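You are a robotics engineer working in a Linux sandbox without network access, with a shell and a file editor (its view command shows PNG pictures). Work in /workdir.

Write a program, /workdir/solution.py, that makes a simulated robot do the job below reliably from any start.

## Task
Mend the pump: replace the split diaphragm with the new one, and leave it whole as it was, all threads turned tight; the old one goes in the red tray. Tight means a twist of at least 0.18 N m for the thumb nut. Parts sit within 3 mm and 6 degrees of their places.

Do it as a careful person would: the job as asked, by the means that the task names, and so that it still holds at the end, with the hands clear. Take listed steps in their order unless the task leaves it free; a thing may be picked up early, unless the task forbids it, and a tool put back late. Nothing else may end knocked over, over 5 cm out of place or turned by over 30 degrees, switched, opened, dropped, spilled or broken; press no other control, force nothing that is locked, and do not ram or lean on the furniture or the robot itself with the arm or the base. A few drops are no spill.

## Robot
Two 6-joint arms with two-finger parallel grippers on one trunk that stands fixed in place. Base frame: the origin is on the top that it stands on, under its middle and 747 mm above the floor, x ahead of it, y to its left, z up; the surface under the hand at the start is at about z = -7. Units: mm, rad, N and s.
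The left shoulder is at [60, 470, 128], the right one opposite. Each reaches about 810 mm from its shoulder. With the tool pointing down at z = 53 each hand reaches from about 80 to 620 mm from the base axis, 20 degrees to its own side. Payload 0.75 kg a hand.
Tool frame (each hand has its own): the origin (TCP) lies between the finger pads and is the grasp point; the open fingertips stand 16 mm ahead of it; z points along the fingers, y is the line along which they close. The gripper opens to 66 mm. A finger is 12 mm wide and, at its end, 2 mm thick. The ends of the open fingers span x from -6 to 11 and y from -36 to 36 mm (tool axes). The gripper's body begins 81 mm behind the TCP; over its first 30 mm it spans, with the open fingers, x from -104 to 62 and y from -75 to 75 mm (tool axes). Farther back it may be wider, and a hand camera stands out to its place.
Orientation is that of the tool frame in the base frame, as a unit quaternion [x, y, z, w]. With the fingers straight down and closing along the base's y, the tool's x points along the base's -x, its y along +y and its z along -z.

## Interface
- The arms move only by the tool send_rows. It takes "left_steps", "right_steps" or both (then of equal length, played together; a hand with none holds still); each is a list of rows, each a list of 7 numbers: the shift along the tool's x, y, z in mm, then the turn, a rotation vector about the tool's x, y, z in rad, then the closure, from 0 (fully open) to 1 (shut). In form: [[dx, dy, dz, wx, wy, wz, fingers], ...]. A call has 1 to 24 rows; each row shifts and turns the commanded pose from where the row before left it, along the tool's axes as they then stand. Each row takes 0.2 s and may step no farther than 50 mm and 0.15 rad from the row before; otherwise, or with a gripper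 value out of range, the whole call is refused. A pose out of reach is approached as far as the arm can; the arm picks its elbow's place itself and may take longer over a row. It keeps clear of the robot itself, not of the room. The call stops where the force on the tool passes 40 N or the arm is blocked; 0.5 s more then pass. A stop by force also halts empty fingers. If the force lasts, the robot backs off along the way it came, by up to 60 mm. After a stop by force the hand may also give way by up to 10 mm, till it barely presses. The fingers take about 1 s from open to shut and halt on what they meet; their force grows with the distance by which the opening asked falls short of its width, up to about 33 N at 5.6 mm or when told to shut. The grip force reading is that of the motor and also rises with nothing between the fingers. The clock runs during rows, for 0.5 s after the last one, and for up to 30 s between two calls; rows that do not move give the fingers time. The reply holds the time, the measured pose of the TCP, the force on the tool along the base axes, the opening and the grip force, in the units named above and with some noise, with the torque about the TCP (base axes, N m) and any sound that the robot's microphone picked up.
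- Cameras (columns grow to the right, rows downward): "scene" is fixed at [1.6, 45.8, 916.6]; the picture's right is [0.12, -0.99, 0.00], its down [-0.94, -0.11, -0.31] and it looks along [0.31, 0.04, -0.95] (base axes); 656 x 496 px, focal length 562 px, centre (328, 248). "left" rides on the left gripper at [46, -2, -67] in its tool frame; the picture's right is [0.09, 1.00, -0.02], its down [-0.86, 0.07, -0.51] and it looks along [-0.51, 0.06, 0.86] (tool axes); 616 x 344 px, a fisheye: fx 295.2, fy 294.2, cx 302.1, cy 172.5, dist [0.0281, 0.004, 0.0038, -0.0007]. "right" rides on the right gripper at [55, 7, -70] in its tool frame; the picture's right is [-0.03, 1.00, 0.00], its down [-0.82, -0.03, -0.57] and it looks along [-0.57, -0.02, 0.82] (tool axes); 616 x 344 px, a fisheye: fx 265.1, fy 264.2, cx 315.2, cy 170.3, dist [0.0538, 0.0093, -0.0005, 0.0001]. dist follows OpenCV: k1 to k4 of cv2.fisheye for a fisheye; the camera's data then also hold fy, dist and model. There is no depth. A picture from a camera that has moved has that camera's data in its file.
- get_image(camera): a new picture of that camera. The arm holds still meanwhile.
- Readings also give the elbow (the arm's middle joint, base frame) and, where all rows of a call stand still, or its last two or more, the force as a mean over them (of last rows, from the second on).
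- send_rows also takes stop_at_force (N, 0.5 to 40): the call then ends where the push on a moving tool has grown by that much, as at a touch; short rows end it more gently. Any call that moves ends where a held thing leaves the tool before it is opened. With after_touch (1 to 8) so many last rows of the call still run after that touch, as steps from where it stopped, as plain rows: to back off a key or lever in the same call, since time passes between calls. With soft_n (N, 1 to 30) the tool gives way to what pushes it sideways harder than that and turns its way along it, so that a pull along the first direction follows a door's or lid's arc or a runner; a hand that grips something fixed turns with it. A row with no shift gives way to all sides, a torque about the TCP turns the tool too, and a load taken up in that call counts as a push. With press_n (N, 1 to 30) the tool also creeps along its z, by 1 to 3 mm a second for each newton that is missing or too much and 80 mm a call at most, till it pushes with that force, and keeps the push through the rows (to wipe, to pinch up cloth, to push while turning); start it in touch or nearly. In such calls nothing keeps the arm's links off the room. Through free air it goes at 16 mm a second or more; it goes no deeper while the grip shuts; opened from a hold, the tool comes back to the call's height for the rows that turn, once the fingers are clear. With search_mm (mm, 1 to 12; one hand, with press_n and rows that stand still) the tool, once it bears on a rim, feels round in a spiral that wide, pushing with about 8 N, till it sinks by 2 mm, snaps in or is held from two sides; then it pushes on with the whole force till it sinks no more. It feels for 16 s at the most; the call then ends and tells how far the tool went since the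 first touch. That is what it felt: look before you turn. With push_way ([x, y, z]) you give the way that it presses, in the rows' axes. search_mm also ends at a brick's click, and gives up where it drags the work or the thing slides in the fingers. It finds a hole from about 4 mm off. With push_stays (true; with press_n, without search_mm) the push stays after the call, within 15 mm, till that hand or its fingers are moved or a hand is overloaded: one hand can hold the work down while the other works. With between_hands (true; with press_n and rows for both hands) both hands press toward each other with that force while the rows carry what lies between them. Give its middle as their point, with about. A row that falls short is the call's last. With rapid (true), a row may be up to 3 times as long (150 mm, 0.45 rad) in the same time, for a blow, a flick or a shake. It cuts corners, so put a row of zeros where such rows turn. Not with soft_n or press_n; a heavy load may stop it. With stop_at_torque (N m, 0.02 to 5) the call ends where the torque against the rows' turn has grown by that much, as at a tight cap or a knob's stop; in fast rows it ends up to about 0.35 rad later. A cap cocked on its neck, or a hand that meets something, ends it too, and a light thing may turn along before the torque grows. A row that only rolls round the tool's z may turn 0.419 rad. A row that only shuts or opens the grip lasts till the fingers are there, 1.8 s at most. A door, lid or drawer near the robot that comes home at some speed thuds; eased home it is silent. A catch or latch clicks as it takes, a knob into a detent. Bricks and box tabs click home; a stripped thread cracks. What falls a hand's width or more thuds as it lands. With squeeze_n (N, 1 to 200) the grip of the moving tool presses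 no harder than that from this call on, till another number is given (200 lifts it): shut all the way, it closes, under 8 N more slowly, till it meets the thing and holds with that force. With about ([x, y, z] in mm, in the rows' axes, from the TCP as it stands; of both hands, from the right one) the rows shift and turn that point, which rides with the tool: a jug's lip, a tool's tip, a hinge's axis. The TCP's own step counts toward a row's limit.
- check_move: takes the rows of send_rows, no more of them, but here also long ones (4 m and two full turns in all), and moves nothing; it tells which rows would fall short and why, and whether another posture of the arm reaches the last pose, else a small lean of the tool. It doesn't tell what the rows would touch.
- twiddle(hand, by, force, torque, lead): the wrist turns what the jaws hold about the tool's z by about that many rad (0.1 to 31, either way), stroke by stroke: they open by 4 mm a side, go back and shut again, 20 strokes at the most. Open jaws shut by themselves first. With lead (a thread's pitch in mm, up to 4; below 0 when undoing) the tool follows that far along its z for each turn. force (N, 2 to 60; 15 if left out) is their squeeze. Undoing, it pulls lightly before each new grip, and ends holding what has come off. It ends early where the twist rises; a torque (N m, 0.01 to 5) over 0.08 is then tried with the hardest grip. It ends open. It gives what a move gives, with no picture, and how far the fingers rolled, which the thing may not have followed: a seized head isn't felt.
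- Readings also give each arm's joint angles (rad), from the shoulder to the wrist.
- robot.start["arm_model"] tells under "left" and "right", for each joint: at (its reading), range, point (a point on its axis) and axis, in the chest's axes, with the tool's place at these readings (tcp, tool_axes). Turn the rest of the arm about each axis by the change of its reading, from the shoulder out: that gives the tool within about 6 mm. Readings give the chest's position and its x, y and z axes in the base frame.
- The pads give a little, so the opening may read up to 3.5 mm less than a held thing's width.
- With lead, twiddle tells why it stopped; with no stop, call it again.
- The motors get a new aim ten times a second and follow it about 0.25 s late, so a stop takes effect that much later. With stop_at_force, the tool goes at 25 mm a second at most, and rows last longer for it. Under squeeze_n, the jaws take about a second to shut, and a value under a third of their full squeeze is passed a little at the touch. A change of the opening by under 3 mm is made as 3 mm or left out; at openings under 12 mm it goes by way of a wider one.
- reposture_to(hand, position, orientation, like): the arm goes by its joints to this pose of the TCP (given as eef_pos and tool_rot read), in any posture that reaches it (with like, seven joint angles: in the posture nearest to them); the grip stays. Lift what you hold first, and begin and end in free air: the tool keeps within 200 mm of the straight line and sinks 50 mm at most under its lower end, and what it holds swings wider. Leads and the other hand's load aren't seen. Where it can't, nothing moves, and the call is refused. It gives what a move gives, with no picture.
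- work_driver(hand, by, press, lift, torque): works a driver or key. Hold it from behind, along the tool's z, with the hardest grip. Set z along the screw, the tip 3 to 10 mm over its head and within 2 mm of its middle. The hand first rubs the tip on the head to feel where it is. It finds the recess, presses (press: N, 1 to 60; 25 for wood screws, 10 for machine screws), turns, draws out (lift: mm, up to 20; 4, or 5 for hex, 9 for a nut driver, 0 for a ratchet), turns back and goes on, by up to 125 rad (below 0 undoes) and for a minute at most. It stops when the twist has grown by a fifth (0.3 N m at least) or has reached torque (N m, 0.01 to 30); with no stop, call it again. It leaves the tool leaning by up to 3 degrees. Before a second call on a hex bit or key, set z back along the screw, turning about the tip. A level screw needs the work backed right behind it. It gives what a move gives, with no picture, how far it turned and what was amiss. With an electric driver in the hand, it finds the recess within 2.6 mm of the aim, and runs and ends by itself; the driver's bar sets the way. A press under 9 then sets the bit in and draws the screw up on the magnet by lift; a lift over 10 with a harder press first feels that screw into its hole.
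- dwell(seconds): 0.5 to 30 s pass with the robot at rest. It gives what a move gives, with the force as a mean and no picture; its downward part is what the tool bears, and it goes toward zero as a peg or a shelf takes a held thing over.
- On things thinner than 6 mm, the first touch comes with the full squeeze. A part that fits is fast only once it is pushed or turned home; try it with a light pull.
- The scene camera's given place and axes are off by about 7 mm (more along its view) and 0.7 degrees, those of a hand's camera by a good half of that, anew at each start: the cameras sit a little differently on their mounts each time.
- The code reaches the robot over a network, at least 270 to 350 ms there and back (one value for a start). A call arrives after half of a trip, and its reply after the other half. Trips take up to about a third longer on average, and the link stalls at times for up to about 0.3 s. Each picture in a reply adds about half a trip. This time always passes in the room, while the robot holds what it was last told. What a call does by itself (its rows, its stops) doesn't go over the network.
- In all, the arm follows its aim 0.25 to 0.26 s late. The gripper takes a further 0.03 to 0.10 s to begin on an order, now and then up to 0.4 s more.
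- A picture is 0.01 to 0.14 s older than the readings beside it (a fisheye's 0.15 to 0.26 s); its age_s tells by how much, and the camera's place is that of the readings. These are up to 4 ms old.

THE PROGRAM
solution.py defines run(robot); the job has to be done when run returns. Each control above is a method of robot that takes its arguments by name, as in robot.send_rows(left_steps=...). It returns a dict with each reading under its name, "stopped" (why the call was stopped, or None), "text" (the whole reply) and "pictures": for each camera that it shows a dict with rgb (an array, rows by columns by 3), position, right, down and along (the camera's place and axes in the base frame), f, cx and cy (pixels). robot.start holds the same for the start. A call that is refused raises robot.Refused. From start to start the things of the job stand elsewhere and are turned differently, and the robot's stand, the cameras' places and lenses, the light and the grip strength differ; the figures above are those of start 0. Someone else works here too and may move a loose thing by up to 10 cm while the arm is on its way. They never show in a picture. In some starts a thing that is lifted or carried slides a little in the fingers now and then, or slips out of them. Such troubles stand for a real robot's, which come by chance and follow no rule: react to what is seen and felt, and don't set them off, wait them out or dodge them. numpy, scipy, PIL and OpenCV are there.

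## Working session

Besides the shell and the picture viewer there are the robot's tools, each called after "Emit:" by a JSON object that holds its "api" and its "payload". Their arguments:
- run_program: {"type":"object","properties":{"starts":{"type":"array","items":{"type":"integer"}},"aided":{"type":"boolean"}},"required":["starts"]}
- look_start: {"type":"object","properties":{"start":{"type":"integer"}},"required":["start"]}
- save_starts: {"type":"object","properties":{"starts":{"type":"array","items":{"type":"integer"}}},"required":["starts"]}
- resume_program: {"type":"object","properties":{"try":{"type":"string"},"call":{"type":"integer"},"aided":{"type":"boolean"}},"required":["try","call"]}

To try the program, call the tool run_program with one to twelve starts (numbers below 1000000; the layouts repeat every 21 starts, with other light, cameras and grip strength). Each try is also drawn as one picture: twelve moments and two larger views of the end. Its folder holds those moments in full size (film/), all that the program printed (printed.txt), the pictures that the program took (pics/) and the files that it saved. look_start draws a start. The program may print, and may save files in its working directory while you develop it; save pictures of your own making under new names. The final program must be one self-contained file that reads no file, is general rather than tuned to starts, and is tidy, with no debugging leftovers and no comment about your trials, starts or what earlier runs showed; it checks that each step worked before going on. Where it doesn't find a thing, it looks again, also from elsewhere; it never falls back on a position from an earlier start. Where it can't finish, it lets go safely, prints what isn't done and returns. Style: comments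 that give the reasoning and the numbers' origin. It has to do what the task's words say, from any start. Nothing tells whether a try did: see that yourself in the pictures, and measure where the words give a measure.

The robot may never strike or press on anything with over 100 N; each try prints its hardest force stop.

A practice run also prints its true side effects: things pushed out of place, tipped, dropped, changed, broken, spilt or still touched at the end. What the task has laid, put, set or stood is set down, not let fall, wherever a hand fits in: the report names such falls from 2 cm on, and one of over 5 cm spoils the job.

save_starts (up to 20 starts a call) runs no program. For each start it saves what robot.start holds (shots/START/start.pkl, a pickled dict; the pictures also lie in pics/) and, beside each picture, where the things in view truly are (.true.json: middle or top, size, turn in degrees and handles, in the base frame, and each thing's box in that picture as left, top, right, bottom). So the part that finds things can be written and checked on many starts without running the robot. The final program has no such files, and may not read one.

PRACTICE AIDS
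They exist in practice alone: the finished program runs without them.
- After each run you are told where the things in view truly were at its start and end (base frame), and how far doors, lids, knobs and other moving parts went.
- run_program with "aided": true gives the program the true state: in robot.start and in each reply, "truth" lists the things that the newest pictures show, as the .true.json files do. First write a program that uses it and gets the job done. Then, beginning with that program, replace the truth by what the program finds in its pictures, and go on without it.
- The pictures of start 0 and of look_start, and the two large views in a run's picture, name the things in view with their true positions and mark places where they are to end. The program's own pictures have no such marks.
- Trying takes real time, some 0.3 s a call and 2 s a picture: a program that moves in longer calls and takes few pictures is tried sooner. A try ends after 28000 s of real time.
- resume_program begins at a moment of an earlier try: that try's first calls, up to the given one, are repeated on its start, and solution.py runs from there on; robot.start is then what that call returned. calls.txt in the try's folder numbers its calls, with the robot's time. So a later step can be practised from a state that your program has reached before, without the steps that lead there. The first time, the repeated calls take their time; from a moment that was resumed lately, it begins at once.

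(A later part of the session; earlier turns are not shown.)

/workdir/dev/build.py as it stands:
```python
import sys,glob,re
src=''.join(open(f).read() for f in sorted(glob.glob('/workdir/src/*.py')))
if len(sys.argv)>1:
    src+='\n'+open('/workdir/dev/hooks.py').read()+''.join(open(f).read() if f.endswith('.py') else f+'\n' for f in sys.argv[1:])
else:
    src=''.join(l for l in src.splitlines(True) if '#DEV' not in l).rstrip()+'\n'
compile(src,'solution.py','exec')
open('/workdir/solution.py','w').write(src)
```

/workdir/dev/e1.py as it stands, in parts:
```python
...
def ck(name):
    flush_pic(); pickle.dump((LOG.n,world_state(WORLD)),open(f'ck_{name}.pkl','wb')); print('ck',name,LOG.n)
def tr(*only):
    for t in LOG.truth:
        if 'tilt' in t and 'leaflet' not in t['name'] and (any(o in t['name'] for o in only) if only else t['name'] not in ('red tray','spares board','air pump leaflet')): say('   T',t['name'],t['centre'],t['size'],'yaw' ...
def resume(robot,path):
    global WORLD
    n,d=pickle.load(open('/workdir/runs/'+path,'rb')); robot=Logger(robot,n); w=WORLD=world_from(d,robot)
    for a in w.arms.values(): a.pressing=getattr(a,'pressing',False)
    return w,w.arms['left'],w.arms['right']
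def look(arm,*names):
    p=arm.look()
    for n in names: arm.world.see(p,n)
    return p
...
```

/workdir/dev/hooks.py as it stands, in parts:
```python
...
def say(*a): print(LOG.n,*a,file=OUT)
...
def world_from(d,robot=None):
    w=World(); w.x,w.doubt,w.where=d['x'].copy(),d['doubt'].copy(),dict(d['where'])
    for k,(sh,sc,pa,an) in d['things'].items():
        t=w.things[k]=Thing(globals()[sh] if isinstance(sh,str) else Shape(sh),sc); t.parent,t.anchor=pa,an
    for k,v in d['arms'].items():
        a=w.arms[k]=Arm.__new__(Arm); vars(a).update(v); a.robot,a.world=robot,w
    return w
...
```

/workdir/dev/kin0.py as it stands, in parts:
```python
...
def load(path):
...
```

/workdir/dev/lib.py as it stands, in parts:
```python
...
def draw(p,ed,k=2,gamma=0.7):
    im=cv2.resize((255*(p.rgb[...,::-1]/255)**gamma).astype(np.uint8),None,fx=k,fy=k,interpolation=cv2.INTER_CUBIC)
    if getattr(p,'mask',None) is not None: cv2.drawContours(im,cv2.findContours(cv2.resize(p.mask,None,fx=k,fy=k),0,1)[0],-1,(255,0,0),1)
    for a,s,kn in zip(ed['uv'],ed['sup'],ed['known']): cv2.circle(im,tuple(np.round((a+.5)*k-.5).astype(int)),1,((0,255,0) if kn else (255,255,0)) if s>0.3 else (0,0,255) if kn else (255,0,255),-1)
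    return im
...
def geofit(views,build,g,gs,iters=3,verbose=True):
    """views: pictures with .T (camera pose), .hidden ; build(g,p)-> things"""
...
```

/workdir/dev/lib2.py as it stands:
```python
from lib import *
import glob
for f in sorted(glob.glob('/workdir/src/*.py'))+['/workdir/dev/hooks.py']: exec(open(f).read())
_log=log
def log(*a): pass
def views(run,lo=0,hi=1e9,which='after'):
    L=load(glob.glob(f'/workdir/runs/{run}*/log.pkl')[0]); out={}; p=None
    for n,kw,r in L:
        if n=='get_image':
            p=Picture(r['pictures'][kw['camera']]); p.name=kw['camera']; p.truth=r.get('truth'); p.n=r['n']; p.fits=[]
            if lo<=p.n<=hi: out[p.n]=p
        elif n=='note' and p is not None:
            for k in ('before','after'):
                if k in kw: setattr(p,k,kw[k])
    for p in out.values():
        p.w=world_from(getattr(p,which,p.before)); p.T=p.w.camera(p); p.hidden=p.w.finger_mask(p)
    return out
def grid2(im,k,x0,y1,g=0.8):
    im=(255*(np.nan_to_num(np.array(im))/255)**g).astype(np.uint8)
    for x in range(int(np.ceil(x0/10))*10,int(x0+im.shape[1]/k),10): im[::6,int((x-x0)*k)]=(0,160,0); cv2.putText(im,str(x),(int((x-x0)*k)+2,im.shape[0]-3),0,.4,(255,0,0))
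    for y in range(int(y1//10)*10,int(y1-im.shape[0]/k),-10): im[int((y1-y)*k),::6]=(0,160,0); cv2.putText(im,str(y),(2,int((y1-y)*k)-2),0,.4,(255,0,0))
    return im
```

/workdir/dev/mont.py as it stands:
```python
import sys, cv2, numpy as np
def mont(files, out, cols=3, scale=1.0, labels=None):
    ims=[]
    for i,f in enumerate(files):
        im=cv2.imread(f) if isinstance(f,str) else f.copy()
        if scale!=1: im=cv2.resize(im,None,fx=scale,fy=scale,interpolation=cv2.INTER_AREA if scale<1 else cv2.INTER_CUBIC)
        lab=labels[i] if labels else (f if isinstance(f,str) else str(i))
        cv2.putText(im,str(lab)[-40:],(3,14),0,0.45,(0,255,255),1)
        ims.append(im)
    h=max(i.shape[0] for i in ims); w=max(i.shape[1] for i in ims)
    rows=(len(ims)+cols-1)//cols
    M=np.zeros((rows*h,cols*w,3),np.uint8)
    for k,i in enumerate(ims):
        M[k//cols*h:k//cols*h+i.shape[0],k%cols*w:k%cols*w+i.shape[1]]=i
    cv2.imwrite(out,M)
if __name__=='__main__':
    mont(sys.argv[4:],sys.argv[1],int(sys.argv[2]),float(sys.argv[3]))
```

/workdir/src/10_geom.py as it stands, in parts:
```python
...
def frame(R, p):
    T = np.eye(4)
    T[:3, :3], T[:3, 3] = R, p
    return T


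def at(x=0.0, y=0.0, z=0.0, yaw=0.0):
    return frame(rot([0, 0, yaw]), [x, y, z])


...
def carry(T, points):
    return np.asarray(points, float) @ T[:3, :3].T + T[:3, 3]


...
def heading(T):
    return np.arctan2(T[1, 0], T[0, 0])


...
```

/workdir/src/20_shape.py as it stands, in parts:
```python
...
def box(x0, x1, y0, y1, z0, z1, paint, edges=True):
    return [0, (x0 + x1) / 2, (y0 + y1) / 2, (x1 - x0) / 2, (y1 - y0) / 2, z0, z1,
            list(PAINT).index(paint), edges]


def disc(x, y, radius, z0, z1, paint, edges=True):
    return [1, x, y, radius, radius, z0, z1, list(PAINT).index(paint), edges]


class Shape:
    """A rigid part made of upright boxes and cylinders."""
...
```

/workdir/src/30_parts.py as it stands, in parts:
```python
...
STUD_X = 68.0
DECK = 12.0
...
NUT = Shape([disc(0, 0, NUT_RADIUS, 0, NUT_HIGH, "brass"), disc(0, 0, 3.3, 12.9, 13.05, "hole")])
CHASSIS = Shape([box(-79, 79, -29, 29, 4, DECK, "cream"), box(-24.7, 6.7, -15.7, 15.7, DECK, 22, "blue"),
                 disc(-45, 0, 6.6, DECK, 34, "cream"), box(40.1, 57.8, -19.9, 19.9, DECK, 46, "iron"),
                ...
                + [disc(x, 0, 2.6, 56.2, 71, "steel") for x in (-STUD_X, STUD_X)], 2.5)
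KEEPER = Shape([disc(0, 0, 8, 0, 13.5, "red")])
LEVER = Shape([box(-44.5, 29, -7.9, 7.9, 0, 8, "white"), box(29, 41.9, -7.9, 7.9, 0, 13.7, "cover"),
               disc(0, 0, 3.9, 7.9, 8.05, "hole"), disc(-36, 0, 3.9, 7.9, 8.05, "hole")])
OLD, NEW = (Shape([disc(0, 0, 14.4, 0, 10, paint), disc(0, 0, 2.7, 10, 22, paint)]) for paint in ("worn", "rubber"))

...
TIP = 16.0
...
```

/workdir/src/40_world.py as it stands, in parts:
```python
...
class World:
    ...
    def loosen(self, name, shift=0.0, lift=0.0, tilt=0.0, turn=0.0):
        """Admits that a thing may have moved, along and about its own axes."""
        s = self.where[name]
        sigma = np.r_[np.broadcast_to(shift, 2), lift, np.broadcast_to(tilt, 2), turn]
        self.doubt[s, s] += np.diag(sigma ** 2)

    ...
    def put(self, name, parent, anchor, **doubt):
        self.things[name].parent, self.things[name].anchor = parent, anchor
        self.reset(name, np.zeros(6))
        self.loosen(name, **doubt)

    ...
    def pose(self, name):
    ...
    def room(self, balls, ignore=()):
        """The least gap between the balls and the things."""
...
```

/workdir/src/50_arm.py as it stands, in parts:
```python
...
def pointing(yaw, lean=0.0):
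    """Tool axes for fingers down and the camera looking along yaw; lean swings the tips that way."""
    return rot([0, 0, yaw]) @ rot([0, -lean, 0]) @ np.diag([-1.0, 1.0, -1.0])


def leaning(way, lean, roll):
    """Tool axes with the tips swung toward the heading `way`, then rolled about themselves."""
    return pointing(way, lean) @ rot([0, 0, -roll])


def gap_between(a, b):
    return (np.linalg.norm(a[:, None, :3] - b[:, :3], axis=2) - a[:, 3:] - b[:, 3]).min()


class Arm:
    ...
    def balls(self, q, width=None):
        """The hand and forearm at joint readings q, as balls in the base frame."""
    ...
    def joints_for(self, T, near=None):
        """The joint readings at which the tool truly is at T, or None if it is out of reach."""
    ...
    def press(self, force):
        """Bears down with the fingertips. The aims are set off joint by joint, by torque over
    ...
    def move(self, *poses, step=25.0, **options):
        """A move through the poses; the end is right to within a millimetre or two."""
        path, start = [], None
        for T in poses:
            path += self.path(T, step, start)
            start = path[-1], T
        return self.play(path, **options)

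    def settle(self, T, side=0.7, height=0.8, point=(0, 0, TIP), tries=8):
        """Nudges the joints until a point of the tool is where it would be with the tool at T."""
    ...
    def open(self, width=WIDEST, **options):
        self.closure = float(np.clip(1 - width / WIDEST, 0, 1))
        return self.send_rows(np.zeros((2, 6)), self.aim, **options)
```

View /workdir/view/a.png

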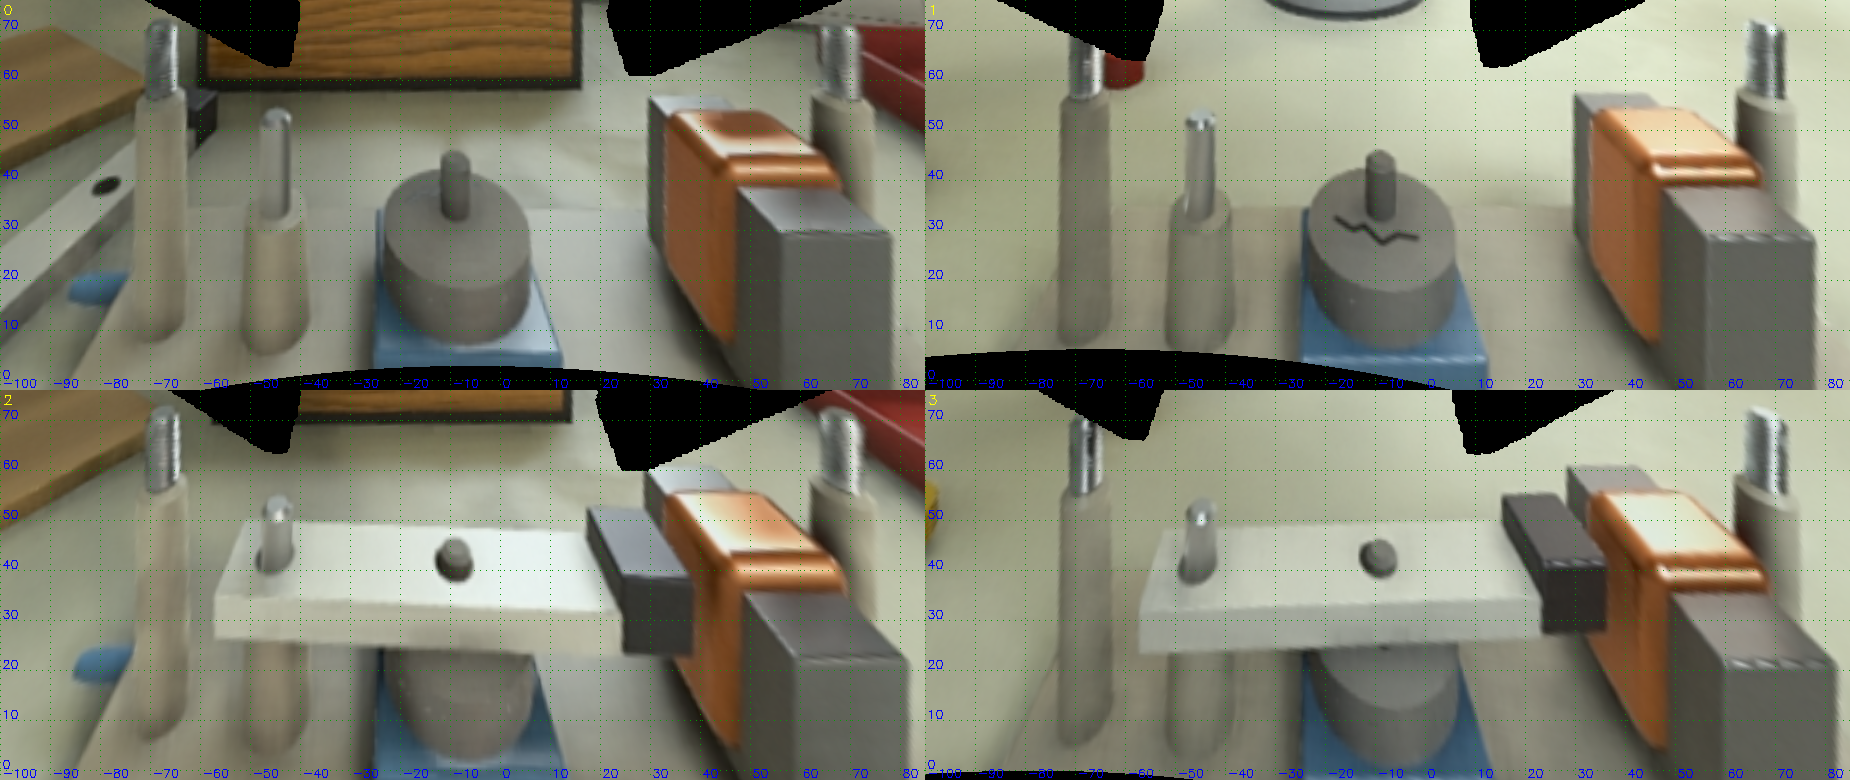

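```bash
cd /workdir/dev && cat > an11.py <<'E'
from lib2 import *
V=views('017'); V2=views('016')
vs=[V[k] for k in (378,382,385,389,391,396)]
for p in vs: p.lev=False
def build(g,p):
    G=type('G',(),g)
    ch=Shape([box(-79, 79, -29, 29, 4, DECK, "cream"), box(G.bx-G.bw, G.bx+G.bw, -G.bw, G.bw, DECK, G.bz, "blue"),
                 disc(G.px, 0, G.pr, DECK, G.pz, "cream"),disc(G.px, 0, G.nr, G.pz, G.nz, "steel"), box(G.i0, G.i1, -G.iy, G.iy, DECK, G.iz, "iron"),
                 box(G.c0, G.c1, -G.cy, G.cy, DECK, G.cz, "copper")]
                + [disc(x, 0, G.sr, DECK, G.sz, "cream") for x in (-STUD_X, STUD_X)]
                + [disc(x, 0, G.tr, G.sz, G.tz, "steel") for x in (-STUD_X, STUD_X)], 2.5)
    d=Shape([disc(G.bx, 0, G.dr, G.bz, G.dz, 'worn'), disc(G.bx, 0, G.er, G.dz, G.ez, 'worn')])
    return [(ch,p.w.pose('pump'),p.w.size),(d,p.w.pose('pump'),p.w.size)]
g=dict(bx=-9,bw=15.7,bz=22,px=-45,pr=6.2,pz=34,nr=2.9,nz=52,i0=40.1,i1=57.8,iy=19.9,iz=46,c0=37.3,c1=60.5,cy=9.5,cz=48.8,sr=4.6,sz=56.2,tr=2.8,tz=70,dr=14.4,dz=34,er=2.8,ez=44)
g=geofit(vs,build,g,{k:1. for k in g},4)
mont([draw(p,p.ed,2) for p in vs[:4]],'/workdir/view/a.png',2,.8)
E
python3 an11.py
```

```text
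0.36 
0.384 
0.393 
0.404 {'bx': -9.25, 'bw': 15.77, 'bz': 22.21, 'px': -45.11, 'pr': 6.38, 'pz': 34.42, 'nr': 3.01, 'nz': 52.44, 'i0': 40.01, 'i1': 57.57, 'iy': 19.8, 'iz': 45.99, 'c0': 37.99, 'c1': 59.8, 'cy': 9.22, 'cz': 48.96, 'sr': 4.49, 'sz': 56.09, 'tr': 2.72, 'tz': 70.28, 'dr': 14.42, 'dz': 32.35, 'er': 2.91, 'ez': 44.06}
```

```bash
cd /workdir && python3 - <<'E'
import re
s=open('src/30_parts.py').read()
a=s.index('CHASSIS = '); b=s.index('KEEPER = ')
s=s[:a]+'''CHASSIS = Shape([box(-79, 79, -29, 29, 4, DECK, "cream"), box(-24.9, 6.6, -15.75, 15.75, DECK, 22, "blue"),
                 box(-92, -79, -3, 3, 5, 11, "blue", False),
                 disc(-45, 0, 6.4, DECK, 34, "cream"), disc(-45, 0, 3.0, 34, 52.4, "steel"),
                 box(40, 57.7, -19.85, 19.85, DECK, 46, "iron"), box(37.7, 60.1, -9.3, 9.3, DECK, 48.9, "copper")]
                + [disc(x, 0, 4.5, DECK, 56.1, "cream") for x in (-STUD_X, STUD_X)]
                + [disc(x, 0, 2.7, 56.1, 70.5, "steel") for x in (-STUD_X, STUD_X)], 2.5)
'''+s[b:]
s=s.replace('disc(0, 0, 14.4, 0, 10, paint), disc(0, 0, 2.7, 10, 22, paint)','disc(0, 0, 14.4, 0, 10.4, paint), disc(0, 0, 2.9, 10.4, 22, paint)')
open('src/30_parts.py','w').write(s)
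E
cd dev; cat > lay.py <<'E'
import json,glob,numpy as np
np.set_printoptions(precision=0,suppress=True,linewidth=200)
for k in range(21):
    f=glob.glob(f'/workdir/shots/{k}/pics/*.true.json')
    T={}
    for g in f:
        d=json.load(open(g)); d=d if isinstance(d,list) else d.get('things',d)
        for t in d:
            if 'centre' in t: T.setdefault(t['name'],t)
    o=[k]
    for n in ('pump cover','red tray','spares board','new diaphragm','air pump leaflet'):
        t=T.get(n); o.append(f"{n.split()[-1][:5]} {np.array(t['centre'][:2])} {t['yaw']:.0f}" if t else '-')
    if 'pump cover' in T:
        c=np.array(T['pump cover']['centre'][:2]); dl=c-[60,470]; dr=c-[60,-470]
        o.append(f"dL {np.hypot(*dl):.0f} azL {np.degrees(np.arctan2(dl[1],dl[0]))-T['pump cover']['yaw']:.0f} dR {np.hypot(*dr):.0f} azR {np.degrees(np.arctan2(dr[1],dr[0]))-T['pump cover']['yaw']:.0f} s {T['pump cover']['size'][0]/160:.2f}")
    print(*o,sep=' | ')
E
python3 lay.py; ls /workdir/shots/2/pics
```

```text
0 | cover [226.  32.] -74 | tray [379. -33.] 60 | board [410. 329.] -56 | diaph [301. 301.] 143 | leafl [590.  83.] -101 | dL 468 azL 5 dR 529 azR 146 s 0.94
1 | cover [197. 199.] -52 | tray [213. -28.] 173 | board [309. 401.] -122 | diaph [204. 479.] 135 | leafl [472. 240.] -103 | dL 304 azL -11 dR 683 azR 130 s 0.98
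2 | - | - | - | - | -
3 | cover [284.  69.] -164 | tray [ 299. -142.] -5 | board [503. 204.] 46 | diaph [310. 224.] 176 | leafl [ 522. -106.] -105 | dL 459 azL 103 dR 584 azR 231 s 0.94
4 | cover [334.  68.] -81 | tray [ 386. -107.] -65 | board [309. 310.] -64 | diaph [366. 321.] 157 | leafl [522. 223.] -81 | dL 486 azL 25 dR 604 azR 144 s 1.06
5 | cover [341.  96.] -87 | tray [310. -89.] -39 | board [225. 289.] -95 | diaph [243. 258.] -120 | leafl [547.   4.] -69 | dL 468 azL 34 dR 632 azR 151 s 0.93
6 | - | - | - | - | -
7 | cover [263.  62.] -103 | tray [ 281. -104.] -86 | board [204. 292.] -75 | diaph [302. 238.] -36 | leafl [467. -25.] -96 | dL 456 azL 39 dR 569 azR 172 s 0.94
8 | cover [331. 333.] -95 | - | board [211. 354.] -90 | diaph [185. 330.] -173 | leafl [467. 138.] -96 | dL 304 azL 68 dR 847 azR 166 s 0.93
9 | cover [160.  69.] -80 | tray [ 257. -109.] 35 | board [210. 258.] -104 | diaph [195. 264.] 99 | leafl [468. 150.] -78 | dL 413 azL 4 dR 548 azR 159 s 1.06
10 | - | - | - | - | -
11 | - | - | - | - | -
12 | cover [275.  49.] -11 | tray [237. -82.] -74 | board [275. 359.] -115 | diaph [265. 330.] -111 | leafl [488. 203.] -94 | dL 473 azL -52 dR 562 azR 78 s 1.06
13 | cover [212.  98.] -76 | tray [ 300. -113.] 20 | board [304. 318.] -105 | diaph [310. 295.] 6 | leafl [517. -23.] -96 | dL 402 azL 8 dR 588 azR 151 s 0.98
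14 | cover [232. 151.] -14 | - | board [198. 357.] -141 | diaph [317. 283.] 115 | leafl [491. 198.] -86 | dL 362 azL -48 dR 644 azR 89 s 1.02
15 | - | - | - | - | -
16 | cover [266.  59.] -95 | tray [353. -90.] -84 | board [248. 372.] -142 | diaph [143. 303.] 42 | leafl [507.  96.] -88 | dL 460 azL 32 dR 568 azR 164 s 1.02
17 | cover [217.  59.] -72 | tray [ 356. -136.] -80 | board [251. 265.] -19 | diaph [313. 370.] -102 | leafl [548.  44.] -96 | dL 440 azL 3 dR 552 azR 145 s 1.04
18 | - | - | - | - | -
19 | cover [224. 124.] -80 | - | board [241. 409.] 45 | diaph [404. 409.] -175 | leafl [542. 182.] -98 | dL 383 azL 15 dR 616 azR 155 s 1.01
20 | - | - | - | - | -
000_left.json
000_left.png
000_right.json
000_right.png
000_scene.json
000_scene.png
```

```bash
cd /workdir/dev && cat > an12.py <<'E'
from lib2 import *
import pickle,itertools
w=world_from(pickle.load(open('/workdir/runs/017_start17/ck_bare.pkl','rb'))[1]); L,R=w.arms['left'],w.arms['right']
for n in list(w.things):
    if n not in('pump','old'): del w.things[n]
s=w.size; D=np.radians
def gaps(A,B):
    out=np.zeros((len(A),len(B))); Bc=B[...,:3].reshape(-1,3).astype(np.float32); Br=B[...,3].ravel()
    from scipy.spatial.distance import cdist
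    for i,a in enumerate(A): out[i]=((cdist(a[:,:3],Bc)-a[:,3:]).min(0)-Br).reshape(len(B),-1).min(1)
    return out
def plan(up,width,spot,ways,Ll=(0,.3,.5,.7)):
    P=w.pose('pump'); G=[]; p=carry(w.pose('old'),[0,0,up*s]); az=np.arctan2(*(p[:2]-L.pivots[0,:2])[::-1])
    for way,lean,roll in itertools.product(ways,Ll,range(-160,161,20)):
        if lean==0 and way: continue
        T=frame(leaning(az+D(way),lean,D(roll)),p)@at(-2.5,0,-TIP+3); q=L.joints_for(T)
        if q is None or abs(T[2,1])>.2: continue
        b=L.balls(q,width); r=min(w.room(np.delete(b,[0,1,10,11],0),['old']),(b[20:,2]-b[20:,3]).min()-w.table-5)
        if r>1.5: G.append((way,lean,roll,r,np.vstack([b,b+[0,0,15,0]])))
    p=carry(P,np.array(spot)*s); az=np.arctan2(*(p[:2]-R.pivots[0,:2])[::-1]); H=[]
    for way,lean,roll in itertools.product(ways,(.3,.45,.6,.75,.9),range(-160,161,20)):
        T=frame(leaning(az+D(way),lean,D(roll)),p+[0,0,2.5])@at(-3,0,-TIP); q=R.joints_for(T)
        if q is None: continue
        b=R.balls(q,0); r=min(w.room(np.delete(b,[0,1,10,11],0)),(b[20:,2]-b[20:,3]).min()-w.table-5)
        if r>1.5: H.append((way,lean,roll,r,b))
    if not G or not H: return len(G),len(H)
    g=gaps(np.array([x[4] for x in G]),np.array([x[4] for x in H])); o=[]
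    for ll in (.3,.7):
        gg=np.where(np.array([x[1]<=ll for x in G])[:,None],g,-99); i,j=np.unravel_index(gg.argmax(),g.shape); o.append(f'gap {g[i,j]:.0f} L {np.array(G[i][:4])} R {np.array(H[j][:4])}')
    return len(G),len(H),*o
if __name__=='__main__':
  for yaw in range(-195,16,15):
    w.put('pump','table',at(250,70,0,D(yaw))); print(yaw,*plan(6,38,(19,0,12),(-40,-20,0,20,40)),flush=True)
E
time python3 an12.py
```

```text
-195 79 12 gap -28 L [   0.     0.3 -140.     8.2] R [ 20.    0.6 100.    1.6] gap -22 L [-40.    0.7   0.    4.3] R [-20.    0.3 -80.    1.6]
-180 71 11 gap -27 L [ 0.   0.3 40.   7.9] R [20.   0.6 80.   2.2] gap -22 L [20.   0.5 20.   7.4] R [20.   0.6 80.   2.2]
-165 62 11 gap -13 L [  0.    0.3 160.    4.6] R [  40.     0.6 -160.     1.8] gap -0 L [-20.    0.7   0.    1.8] R [  40.     0.6 -160.     1.8]
-150 58 6 gap -12 L [  0.    0.3 -40.    5.9] R [ 40.    0.6 -80.    2.1] gap -0 L [  0.    0.5 -20.    2.3] R [ 40.    0.6 -80.    2.1]
-135 58 0
-120 53 0
-105 49 0
-90 52 0
-75 53 2 gap -26 L [ 0.   0.  80.   1.7] R [-40.    0.5  80.    2.2] gap -26 L [ 0.   0.  80.   1.7] R [-40.    0.5  80.    2.2]
-60 56 11 gap -22 L [ -40.     0.3 -140.     8.1] R [-40.    0.6 100.    2.2] gap -22 L [ -40.     0.3 -140.     8.1] R [-40.    0.6 100.    2.2]
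-45 52 9 gap -27 L [   0.     0.3 -140.     6.1] R [-40.    0.6 -80.    2.2] gap -20 L [ 20.    0.5 160.    4.9] R [-40.    0.3 -60.    1.6]
-30 51 13 gap -20 L [  20.     0.3 -160.     8.8] R [-20.    0.3 -80.    1.9] gap -18 L [  20.     0.5 -160.     6.5] R [-40.    0.3 -60.    1.6]
-15 53 15 gap -19 L [ -20.     0.3 -140.     6.3] R [20.   0.5 80.   2.3] gap -9 L [40.   0.5  0.   8.6] R [  0.    0.6 -80.    2.8]
0 57 9 gap -17 L [   0.     0.3 -140.     7.8] R [40.   0.5 80.   1.8] gap -3 L [-20.    0.7   0.    3.3] R [40.   0.5 80.   1.8]
15 55 12 gap -9 L [20.   0.3 20.   4.4] R [40.   0.6 80.   3. ] gap 2 L [40.   0.5 20.   3.8] R [ 40.    0.6 100.    3.1]
real	0m16.360s
user	0m16.486s
sys	0m0.068s
```

```bash
cd /workdir/dev && cat > an13.py <<'E'
from an12 import *
def plan(name,up,width,kind):
    P=w.pose('pump'); G=[]; p=carry(w.pose(name),[0,0,up*s]); az=np.arctan2(*(p[:2]-L.pivots[0,:2])[::-1])
    for yaw,lean in itertools.product(range(0,360,15),(0,-.3,.3,-.55,.55)):
        T=frame(pointing(heading(P)+D(yaw),lean),p)@at(-2.5,0,-TIP+3); q=L.joints_for(T)
        if q is None: continue
        b=L.balls(q,width); r=min(w.room(np.delete(b,[0,1,10,11],0),[name]),(b[20:,2]-b[20:,3]).min()-w.table-5)
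        if r>1.5: G.append((yaw,lean,q[3],r,np.vstack([b,b+[0,0,15,0]])))
    o=[]
    for lean in (.3,.55,.75):
        H=[]
        for roll in (0,180):
            spot,wd=((48,0,22),60) if kind=='grip' else ((15,0,15),50*s)
            T=frame(leaning(heading(P)+np.pi,lean,D(roll)),carry(P,np.array(spot)*s))@at(-3,0,-TIP+(10 if kind=='grip' else 0)); T[2,3]+=8*(kind=='grip'); q=R.joints_for(T)
            if q is None: continue
            b=R.balls(q,wd); r=min(w.room(np.delete(b,[0,1,10,11],0)),(b[20:,2]-b[20:,3]).min()-w.table-5)
            if r>0: H.append((lean,roll,q[3],r,b))
        if not G or not H: o.append('-'); continue
        g=gaps(np.array([x[4] for x in G]),np.array([x[4] for x in H]))
        for ll in (0,.3,.55):
            gg=np.where(np.array([abs(x[1])==ll for x in G])[:,None],g,-99); i,j=np.unravel_index(gg.argmax(),g.shape); o.append(f'{gg[i,j]:.0f} L{np.array(G[i][:2])}')
        o.append(f'R {np.array(H[j][:4])} |')
    return o
for kind in ('grip','fork'):
  for pos in ((220,50),(330,90)):
    for yaw in range(-165,-14,30):
        w.put('pump','table',at(*pos,0,D(yaw))); print(kind,pos,yaw,*plan('old',6,38,kind),flush=True)
E
time python3 an13.py | sed 's/  */ /g'
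```

```text
grip (220, 50) -165 -10 L[210 0] 0 L[330. 0.3] 15 L[345. 0.6] R [ 0.3 180. -0.3 8.9] | 3 L[225 0] 18 L[150. -0.3] 35 L[165. -0.6] R [ 0.6 180. -0.7 8.9] | -
grip (220, 50) -135 -17 L[150 0] -1 L[150. -0.3] 11 L[165. -0.6] R [ 0.3 180. -0.3 8.9] | 2 L[150 0] 18 L[150. -0.3] 35 L[165. -0.6] R [ 0.6 180. -0.7 2. ] | -
grip (220, 50) -105 -56 L[270 0] -31 L[285. -0.3] -39 L[270. -0.6] R [ 0.3 0. -0. 7.8] | - -
grip (220, 50) -75 -10 L[210 0] -13 L[180. -0.3] 9 L[195. -0.6] R [ 0.3 180. 0.2 8.9] | 3 L[225 0] 12 L[165. -0.3] 35 L[165. -0.6] R [ 0.6 180. 0.6 4.1] | -
grip (220, 50) -45 -10 L[210 0] 5 L[330. 0.3] 15 L[345. 0.6] R [ 0.3 180. 0.3 8.9] | 3 L[225 0] 18 L[150. -0.3] 35 L[165. -0.6] R [ 0.6 180. 0.6 8.9] | 8 L[210 0] 15 L[150. -0.3] 31 L[165. -0.6] R [0.8 0. 0.8 4.2] |
grip (220, 50) -15 -10 L[210 0] 5 L[330. 0.3] 15 L[345. 0.6] R [ 0.3 180. 0.3 8.9] | 3 L[225 0] 18 L[150. -0.3] 35 L[165. -0.6] R [ 0.6 180. 0.5 8.9] | 21 L[150 0] 35 L[150. -0.3] 44 L[180. -0.6] R [ 0.8 180. 0.7 8.9] |
grip (330, 90) -165 -10 L[210 0] 0 L[30. 0.3] 15 L[345. 0.6] R [ 0.3 180. -0.3 8.9] | 3 L[225 0] 18 L[150. -0.3] 35 L[165. -0.6] R [ 0.6 180. -0.6 8.9] | 21 L[150 0] 35 L[150. -0.3] 44 L[180. -0.6] R [ 0.8 180. -0.9 8.9] |
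grip (330, 90) -135 -14 L[45 0] -13 L[150. -0.3] -8 L[165. -0.6] R [ 0.3 180. -0.2 8.9] | -18 L[165 0] 9 L[150. -0.3] 11 L[345. 0.6] R [ 0.6 180. -0.5 8.9] | -
grip (330, 90) -105 -33 L[270 0] -22 L[195. -0.3] -22 L[195. -0.6] R [ 0.3 180. 0.1 8.9] | -30 L[90 0] -8 L[90. 0.3] -6 L[270. -0.6] R [ 0.6 180. 0.2 8.9] | -
grip (330, 90) -75 -10 L[210 0] 5 L[330. 0.3] 15 L[345. 0.6] R [ 0.3 180. 0.2 8.9] | 3 L[225 0] 18 L[150. -0.3] 35 L[165. -0.6] R [ 0.6 180. 0.5 8.9] | 21 L[150 0] 35 L[150. -0.3] 44 L[180. -0.6] R [ 0.8 180. 0.9 1.8] |
grip (330, 90) -45 -10 L[210 0] 5 L[330. 0.3] 15 L[345. 0.6] R [ 0.3 180. 0.3 8.9] | 3 L[225 0] 18 L[150. -0.3] 35 L[165. -0.6] R [ 0.6 180. 0.5 8.9] | 21 L[150 0] 35 L[150. -0.3] 44 L[180. -0.6] R [ 0.8 180. 0.7 8.9] |
grip (330, 90) -15 - - -
fork (220, 50) -165 -23 L[225 0] -11 L[195. -0.3] -1 L[15. 0.6] R [ 0.3 180. -0.3 8. ] | -10 L[195 0] 5 L[330. 0.3] 16 L[0. 0.6] R [ 0.6 180. -0.7 0.7] | -
fork (220, 50) -135 -24 L[45 0] -18 L[150. -0.3] -13 L[165. -0.6] R [ 0.3 180. -0.2 8. ] | -14 L[180 0] -2 L[150. -0.3] 16 L[0. 0.6] R [ 0.6 180. -0.6 0.7] | -
fork (220, 50) -105 -53 L[270 0] -39 L[270. 0.3] -28 L[285. -0.6] R [ 0.3 0. -0. 9. ] | - -
fork (220, 50) -75 -23 L[330 0] -11 L[210. -0.3] -11 L[195. -0.6] R [ 0.3 180. 0.2 8. ] | -10 L[195 0] -3 L[0. 0.3] 16 L[0. 0.6] R [ 0.6 180. 0.6 0.7] | -
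fork (220, 50) -45 -23 L[330 0] -11 L[195. -0.3] -1 L[345. 0.6] R [ 0.3 180. 0.3 8. ] | -10 L[195 0] 5 L[330. 0.3] 16 L[0. 0.6] R [ 0.6 180. 0.6 0.7] | -
fork (220, 50) -15 -23 L[330 0] -11 L[195. -0.3] -1 L[15. 0.6] R [ 0.3 180. 0.3 8. ] | -10 L[195 0] 5 L[330. 0.3] 16 L[0. 0.6] R [ 0.6 180. 0.5 0.7] | -
fork (330, 90) -165 -23 L[330 0] -11 L[195. -0.3] -1 L[15. 0.6] R [ 0.3 180. -0.3 8. ] | -10 L[195 0] 4 L[345. 0.3] 16 L[0. 0.6] R [ 0.6 180. -0.6 0.7] | -
fork (330, 90) -135 -28 L[135 0] -13 L[180. -0.3] -11 L[180. -0.6] R [ 0.3 180. -0.2 8. ] | -24 L[270 0] -12 L[150. -0.3] -13 L[345. 0.6] R [ 0.6 180. -0.4 0.7] | -
fork (330, 90) -105 -45 L[270 0] -16 L[210. -0.3] -11 L[195. -0.6] R [ 0.3 180. 0. 8. ] | -34 L[270 0] -24 L[105. 0.3] -28 L[105. 0.6] R [ 0.6 180. 0.2 0.7] | -
fork (330, 90) -75 -23 L[330 0] -11 L[195. -0.3] -6 L[345. 0.6] R [ 0.3 180. 0.2 8. ] | -12 L[210 0] 4 L[345. 0.3] 16 L[0. 0.6] R [ 0.6 180. 0.5 0.7] | -
fork (330, 90) -45 -23 L[330 0] -11 L[195. -0.3] -1 L[15. 0.6] R [ 0.3 180. 0.3 8. ] | -10 L[195 0] 5 L[330. 0.3] 16 L[0. 0.6] R [ 0.6 180. 0.5 0.7] | -
fork (330, 90) -15 - - -
real	0m4.768s
user	0m4.868s
sys	0m0.058s
```

```bash
cd /workdir && cat > dev/e2.py <<'E'
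def run(robot):
    w,L,R=resume(robot,'017_start17/ck_bare.pkl'); s=w.size
    yaw=heading(w.pose('pump')); n='old'
    G=lambda dz,back=0:frame(pointing(heading(w.pose('pump'))+np.radians(155),-.4),carry(w.pose(n),[0,0,6+dz]))@at(-2.5,0,-TIP+3-back)
    L.move(G(50,60)); L.open(42); R.open(60)
    H=lambda up:frame(leaning(heading(w.pose('pump'))+np.pi,.55,np.pi),carry(w.pose('pump'),np.array([43,0,19+up])*s))@at(-3,0,-TIP)
    R.move(H(70)); look(R,'pump',n); R.move(H(35)); look(R,'pump',n); R.move(H(0),step=6); R.settle(H(0),side=1.5,height=1.5); look(R,'pump',n); R.open(0); R.press(4); tr('air pump')
    w.loosen('pump',shift=1.5,turn=.02)
    L.move(G(25,20)); look(L,'pump',n); L.move(G(16)); look(L,'pump',n); say('gap',gap_between(L.balls(L.joints_for(G(0))),R.balls(R.q)))
    L.move(G(0),step=5); L.settle(G(0),side=1); look(L,'pump',n); L.open(0); ck('old')
    R.press(12); R.press(20); tr('split','air pump')
    z0=L.pose[2,3]
    for f in range(1,30,2):
        r=L.press(-f); look(R); tr('split','air pump')
        if L.pose[2,3]>z0+8 or 'pop' in r['text']: break
    L.pressing=False
    L.move(at(z=20)@L.pose,step=5); look(R); tr('split','air pump'); look(L)
    R.press(0); ck('pulled')
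E
python3 dev/build.py dev/e1.py dev/e2.py
```

```text
(no output)
```

Emit:
{"api": "resume_program", "payload": {"try": "017_start17", "call": 387, "aided": true}}

```text
start 17: the program ran to its end; ended at 725 s after 26 calls; force stops 0; side effects: ap base is still touched; ap worn is still touched; picture: runs/018_start17/film.png
truly, at the start (base frame, mm): air pump middle [215.0, 65.0, 35.0], turned -72.0 degrees; pump cover middle [217.0, 59.0, 36.0], turned -72.0 degrees; new diaphragm middle [313.0, 370.0, 9.0], turned -102.0 degrees; thumb nut middle [195.0, 127.0, 68.0], turned -72.0 degrees; thumb nut middle [239.0, -8.0, 69.0], turned -131.0 degrees; scrap top [356.0, -136.0, 1.0], turned -80.0 degrees; red tray middle [356.0, -136.0, 8.0], turned -80.0 degrees; spares board middle [251.0, 265.0, 2.0], turned -19.0 degrees; air pump leaflet middle [548.0, 44.0, 130.0], turned -96.0 degrees; teal t-shirt middle [432.0, -432.0, 33.0], its own corners (two of the hem, then the upper outer ends) [[459.0, -491.0, -1.0], [410.0, -443.0, -1.0], [439.0, -326.0, -1.0], [470.0, -407.0, -1.0]], the middle of its top edge [453.0, -416.0, 74.0], 17% lying open
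truly, at the end (base frame, mm): air pump middle [215.0, 65.0, 35.0], turned -74.0 degrees; magnet arm middle [227.0, 175.0, 5.0], turned 0.0 degrees; pump cover middle [344.0, 120.0, 23.0], turned -73.0 degrees; new diaphragm middle [313.0, 370.0, 9.0], turned -102.0 degrees; arm keeper middle [80.0, 130.0, 5.0], turned -112.0 degrees; thumb nut middle [130.0, 199.0, 4.0], turned -178.0 degrees; thumb nut middle [130.0, 259.0, 4.0], turned -66.0 degrees; split diaphragm middle [215.0, 72.0, 50.0], turned -74.0 degrees; scrap top [356.0, -136.0, 1.0], turned -80.0 degrees; red tray middle [356.0, -136.0, 8.0], turned -80.0 degrees; spares board middle [251.0, 265.0, 2.0], turned -19.0 degrees; air pump leaflet middle [548.0, 44.0, 130.0], turned -96.0 degrees
ck old 405
ck pulled 413
```

```bash
cd /workdir && grep -v "miss\|# gap\|thumb nut\|pump cover\|new diaph\|T arm k" runs/018*/out.txt | cut -c1-200 ; ls runs/018*/ov
```

```text
388 688.8s l send_rows {'left_steps': 21} [218.7  98.3 143.6] F [ 4.  -8.   1.3] M [0.16, 0.03, -0.05] w 46.0 0.1  
389 690.0s l send_rows {'left_steps': 2} [218.7  98.3 143.6] F [ 4.2 -8.7  1.9] M [0.09, 0.11, -0.01] w 42.1 0.0  
390 692.0s r send_rows {'right_steps': 2} [ 263.2 -115.1  141.5] F [ 1.9  3.8 -1.5] M [0.0, -0.18, -0.08] w 60.1 0.0  
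391 694.5s r send_rows {'right_steps': 8} [234.9   5.7 106.4] F [-1.8 -4.8 -0.7] M [-0.2, 0.16, 0.06] w 60.1 0.0  
392    see pump 0.77 |u| 1.0 at [218.   60.7  -4.4] yaw -73.9 tilt 0.0 in table [218.   60.7   0. ] s 1.040 | err [ 0.3 -0.3 -2.7] tilt 0 yaw -74.0
392    see old 0.73 |u| 0.0 at [215.4  69.7  18.5] yaw -73.9 tilt 0.0 in pump [-9.4  0.  22.9] s 1.040 | err [ 0.4 -0.3 -2.1] tilt 0 yaw -74.0
393 696.8s r send_rows {'right_steps': 4} [233.7   6.2  66.1] F [-0.5 -2.6  0.6] M [0.16, -0.11, -0.13] w 60.1 0.1  
394    see pump 0.82 |u| 0.8 at [218.   60.7  -4.3] yaw -73.9 tilt 0.0 in table [218.   60.7   0. ] s 1.040 | err [ 0.3 -0.3 -2.7] tilt 0 yaw -74.0
394    see old 0.81 |u| 0.2 at [215.4  69.7  18.5] yaw -73.9 tilt 0.0 in pump [-9.4  0.  22.9] s 1.040 | err [ 0.4 -0.3 -2. ] tilt 0 yaw -74.0
395 700.0s r send_rows {'right_steps': 9} [233.6   6.5  28.2] F [1.4 0.7 2.3] M [-0.15, 0.06, 0.14] w 60.1 0.2  
396    see pump 0.67 |u| 1.3 at [218.   60.7  -4.5] yaw -73.9 tilt 0.0 in table [218.   60.7   0. ] s 1.040 | err [ 0.3 -0.3 -2.8] tilt 0 yaw -74.0
396    see old 0.93 |u| 0.4 at [215.5  69.7  18.4] yaw -73.9 tilt 0.0 in pump [-9.4  0.  22.9] s 1.040 | err [ 0.5 -0.3 -2.1] tilt 0 yaw -74.0
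397 702.3s r send_rows {'right_steps': 2} [233.4   6.9  28.5] F [-1.9 -1.   0.1] M [0.25, -0.24, -0.19] w 41.3 33.0  
398 704.2s r send_rows {'right_steps': 5} [233.3   6.9  28.4] F [0.4 3.6 6.1] M [0.19, -0.39, -0.16] w 41.3 33.0  
398    T air pump [216.0, 67.0, 35.0] [179.0, 60.0, 74.0] yaw -74.0 tilt 0 [-2.0, 72.0]
399 706.1s l send_rows {'left_steps': 5, 'right_steps': 5} [218.7  86.4  83.6] F [-0.6  1.5  0. ] M [-0.09, -0.08, 0.02] w 42.1 0.1  
399         other [233.3   6.9  28.4] F [0.2 3.  6.1]
400    see pump 0.45 |u| 0.4 at [218.5  60.7  -4.4] yaw -74.0 tilt 0.0 in table [218.5  60.7   0. ] s 1.040 | err [ 0.8 -0.3 -2.8] tilt 0 yaw -74.0
400    see old 0.97 |u| 0.4 at [215.9  69.7  18.4] yaw -74.0 tilt 0.0 in pump [-9.4  0.  22.9] s 1.040 | err [ 0.9 -0.3 -2.1] tilt 0 yaw -74.0
401 708.4s l send_rows {'left_steps': 4, 'right_steps': 4} [216.3  77.3  53.7] F [-1.8  1.5  0.3] M [-0.08, -0.16, 0.04] w 42.1 0.0  
401         other [233.3   6.9  28.4] F [1.3 4.7 5.5]
402    see pump 0.42 |u| 0.9 at [218.3  60.6  -4.5] yaw -74.1 tilt 0.0 in table [218.3  60.6   0. ] s 1.040 | err [ 0.6 -0.4 -2.8] tilt 0 yaw -74.0
402    see old 0.95 |u| 0.3 at [215.8  69.6  18.4] yaw -74.0 tilt 0.0 in pump [-9.4 -0.  22.9] s 1.040 | err [ 0.8 -0.4 -2.1] tilt 0 yaw -74.0
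402 gap 18.310559446653542
403 711.1s l send_rows {'left_steps': 6, 'right_steps': 6} [217.1  76.8  34.9] F [-1.6  2.5  1.1] M [-0.18, -0.08, 0.11] w 42.1 0.0  
403         other [233.3   6.9  28.4] F [-0.2  3.1  7.3]
404    see pump 0.51 |u| 0.6 at [218.4  60.5  -4.5] yaw -74.1 tilt 0.0 in table [218.4  60.5   0. ] s 1.040 | err [ 0.7 -0.5 -2.8] tilt 0 yaw -74.0
404    see old 0.91 |u| 0.7 at [215.8  69.6  18.4] yaw -74.1 tilt 0.0 in pump [-9.4  0.  22.9] s 1.040 | err [ 0.8 -0.4 -2.1] tilt 0 yaw -74.0
405 713.3s l send_rows {'left_steps': 2, 'right_steps': 2} [217.   76.8  34.9] F [-0.5  1.1  2.2] M [0.1, 0.02, -0.04] w 29.2 32.9  
405         other [233.3   6.9  28.4] F [1.  2.3 7.7]
406 715.2s r send_rows {'right_steps': 5} [233.2   6.9  28.4] F [ 5.9 14.9 13.5] M [-0.07, 0.1, 0.16] w 41.3 33.0  
407 717.1s r send_rows {'right_steps': 5} [232.6   6.5  28.4] F [ 7.2 16.9 18.8] M [0.25, -0.51, -0.12] w 41.3 32.9  
407    T air pump [215.0, 66.0, 35.0] [179.0, 60.0, 74.0] yaw -73.0 tilt 0 [-2.0, 72.0]
407    T split diaphragm [214.0, 69.0, 32.0] [30.0, 30.0, 23.0] yaw -74.0 tilt 0 [21.0, 44.0]
408 718.9s l send_rows {'left_steps': 5, 'right_steps': 5} [216.2  76.5  34.9] F [ 1.8 -0.1 -2.6] M [0.14, 0.13, -0.09] w 29.2 33.1  ['heard: pop']
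408         other [232.6   6.4  28.4] F [ 6.1 15.7 18.6]
409    T air pump [215.0, 66.0, 35.0] [179.0, 60.0, 74.0] yaw -73.0 tilt 0 [-2.0, 72.0]
409    T split diaphragm [214.0, 69.0, 32.0] [30.0, 30.0, 23.0] yaw -74.0 tilt 0 [21.0, 44.0]
410 721.8s l send_rows {'left_steps': 7, 'right_steps': 7} [216.2  79.2  53. ] F [-2.1  2.9 -4.4] M [-0.16, -0.09, 0.05] w 29.2 32.6  
410         other [232.5   6.4  28.3] F [ 7.1 16.9 19.2]
411    T air pump [215.0, 66.0, 35.0] [179.0, 60.0, 74.0] yaw -73.0 tilt 0 [-2.0, 72.0]
411    T split diaphragm [215.0, 72.0, 51.0] [30.0, 30.0, 23.0] yaw -74.0 tilt 0 [39.0, 62.0]
413 724.9s r send_rows {'right_steps': 5} [232.5   5.7  28.6] F [-0.6 -0.1 -2.6] M [0.32, 0.14, 0.01] w 41.3 33.3  
0392.jpg
0394.jpg
0396.jpg
0400.jpg
0402.jpg
0404.jpg
0409.jpg
0411.jpg
0412.jpg
```

```bash
cd /workdir && cat > dev/e2.py <<'E'
def run(robot):
    w,L,R=resume(robot,'018_start17/ck_old.pkl'); s=w.size
    L.pressing=True
    R.press(8); tr('split','air pump'); L.open(0)
    z0=L.pose[2,3]
    for f in range(1,24,1):
        r=L.press(-f); say('lead',1000*(L.aim-L.q))
        if f%3==0: look(R); tr('split','air pump')
        if L.pose[2,3]>z0+8 or 'pop' in r['text']: break
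    look(R); tr('split','air pump')
E
python3 dev/build.py dev/e1.py dev/e2.py;  python3 dev/mont.py view/a.png 2 0.7 runs/018_start17/ov/0396.jpg runs/018_start17/ov/0404.jpg runs/018_start17/ov/0411.jpg runs/018_start17/ov/0412.jpg
```

```text
(no output)
```

Emit:
{"api": "resume_program", "payload": {"try": "018_start17", "call": 405, "aided": true}}

```text
start 17: the program ran to its end; ended at 742 s after 19 calls; force stops 0; side effects: ap base is still touched; ap worn is still touched; picture: runs/019_start17/film.png
truly, at the start (base frame, mm): air pump middle [215.0, 65.0, 35.0], turned -72.0 degrees; pump cover middle [217.0, 59.0, 36.0], turned -72.0 degrees; new diaphragm middle [313.0, 370.0, 9.0], turned -102.0 degrees; thumb nut middle [195.0, 127.0, 68.0], turned -72.0 degrees; thumb nut middle [239.0, -8.0, 69.0], turned -131.0 degrees; scrap top [356.0, -136.0, 1.0], turned -80.0 degrees; red tray middle [356.0, -136.0, 8.0], turned -80.0 degrees; spares board middle [251.0, 265.0, 2.0], turned -19.0 degrees; air pump leaflet middle [548.0, 44.0, 130.0], turned -96.0 degrees; teal t-shirt middle [432.0, -432.0, 33.0], its own corners (two of the hem, then the upper outer ends) [[459.0, -491.0, -1.0], [410.0, -443.0, -1.0], [439.0, -326.0, -1.0], [470.0, -407.0, -1.0]], the middle of its top edge [453.0, -416.0, 74.0], 17% lying open
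truly, at the end (base frame, mm): air pump middle [216.0, 65.0, 35.0], turned -73.0 degrees; magnet arm middle [227.0, 175.0, 5.0], turned 0.0 degrees; pump cover middle [344.0, 120.0, 23.0], turned -73.0 degrees; new diaphragm middle [313.0, 370.0, 9.0], turned -102.0 degrees; arm keeper middle [80.0, 130.0, 5.0], turned -112.0 degrees; thumb nut middle [130.0, 199.0, 4.0], turned -178.0 degrees; thumb nut middle [130.0, 259.0, 4.0], turned -66.0 degrees; split diaphragm middle [220.0, 58.0, 52.0], turned -74.0 degrees; scrap top [356.0, -136.0, 1.0], turned -80.0 degrees; red tray middle [356.0, -136.0, 8.0], turned -80.0 degrees; spares board middle [251.0, 265.0, 2.0], turned -19.0 degrees; air pump leaflet middle [548.0, 44.0, 130.0], turned -96.0 degrees
```

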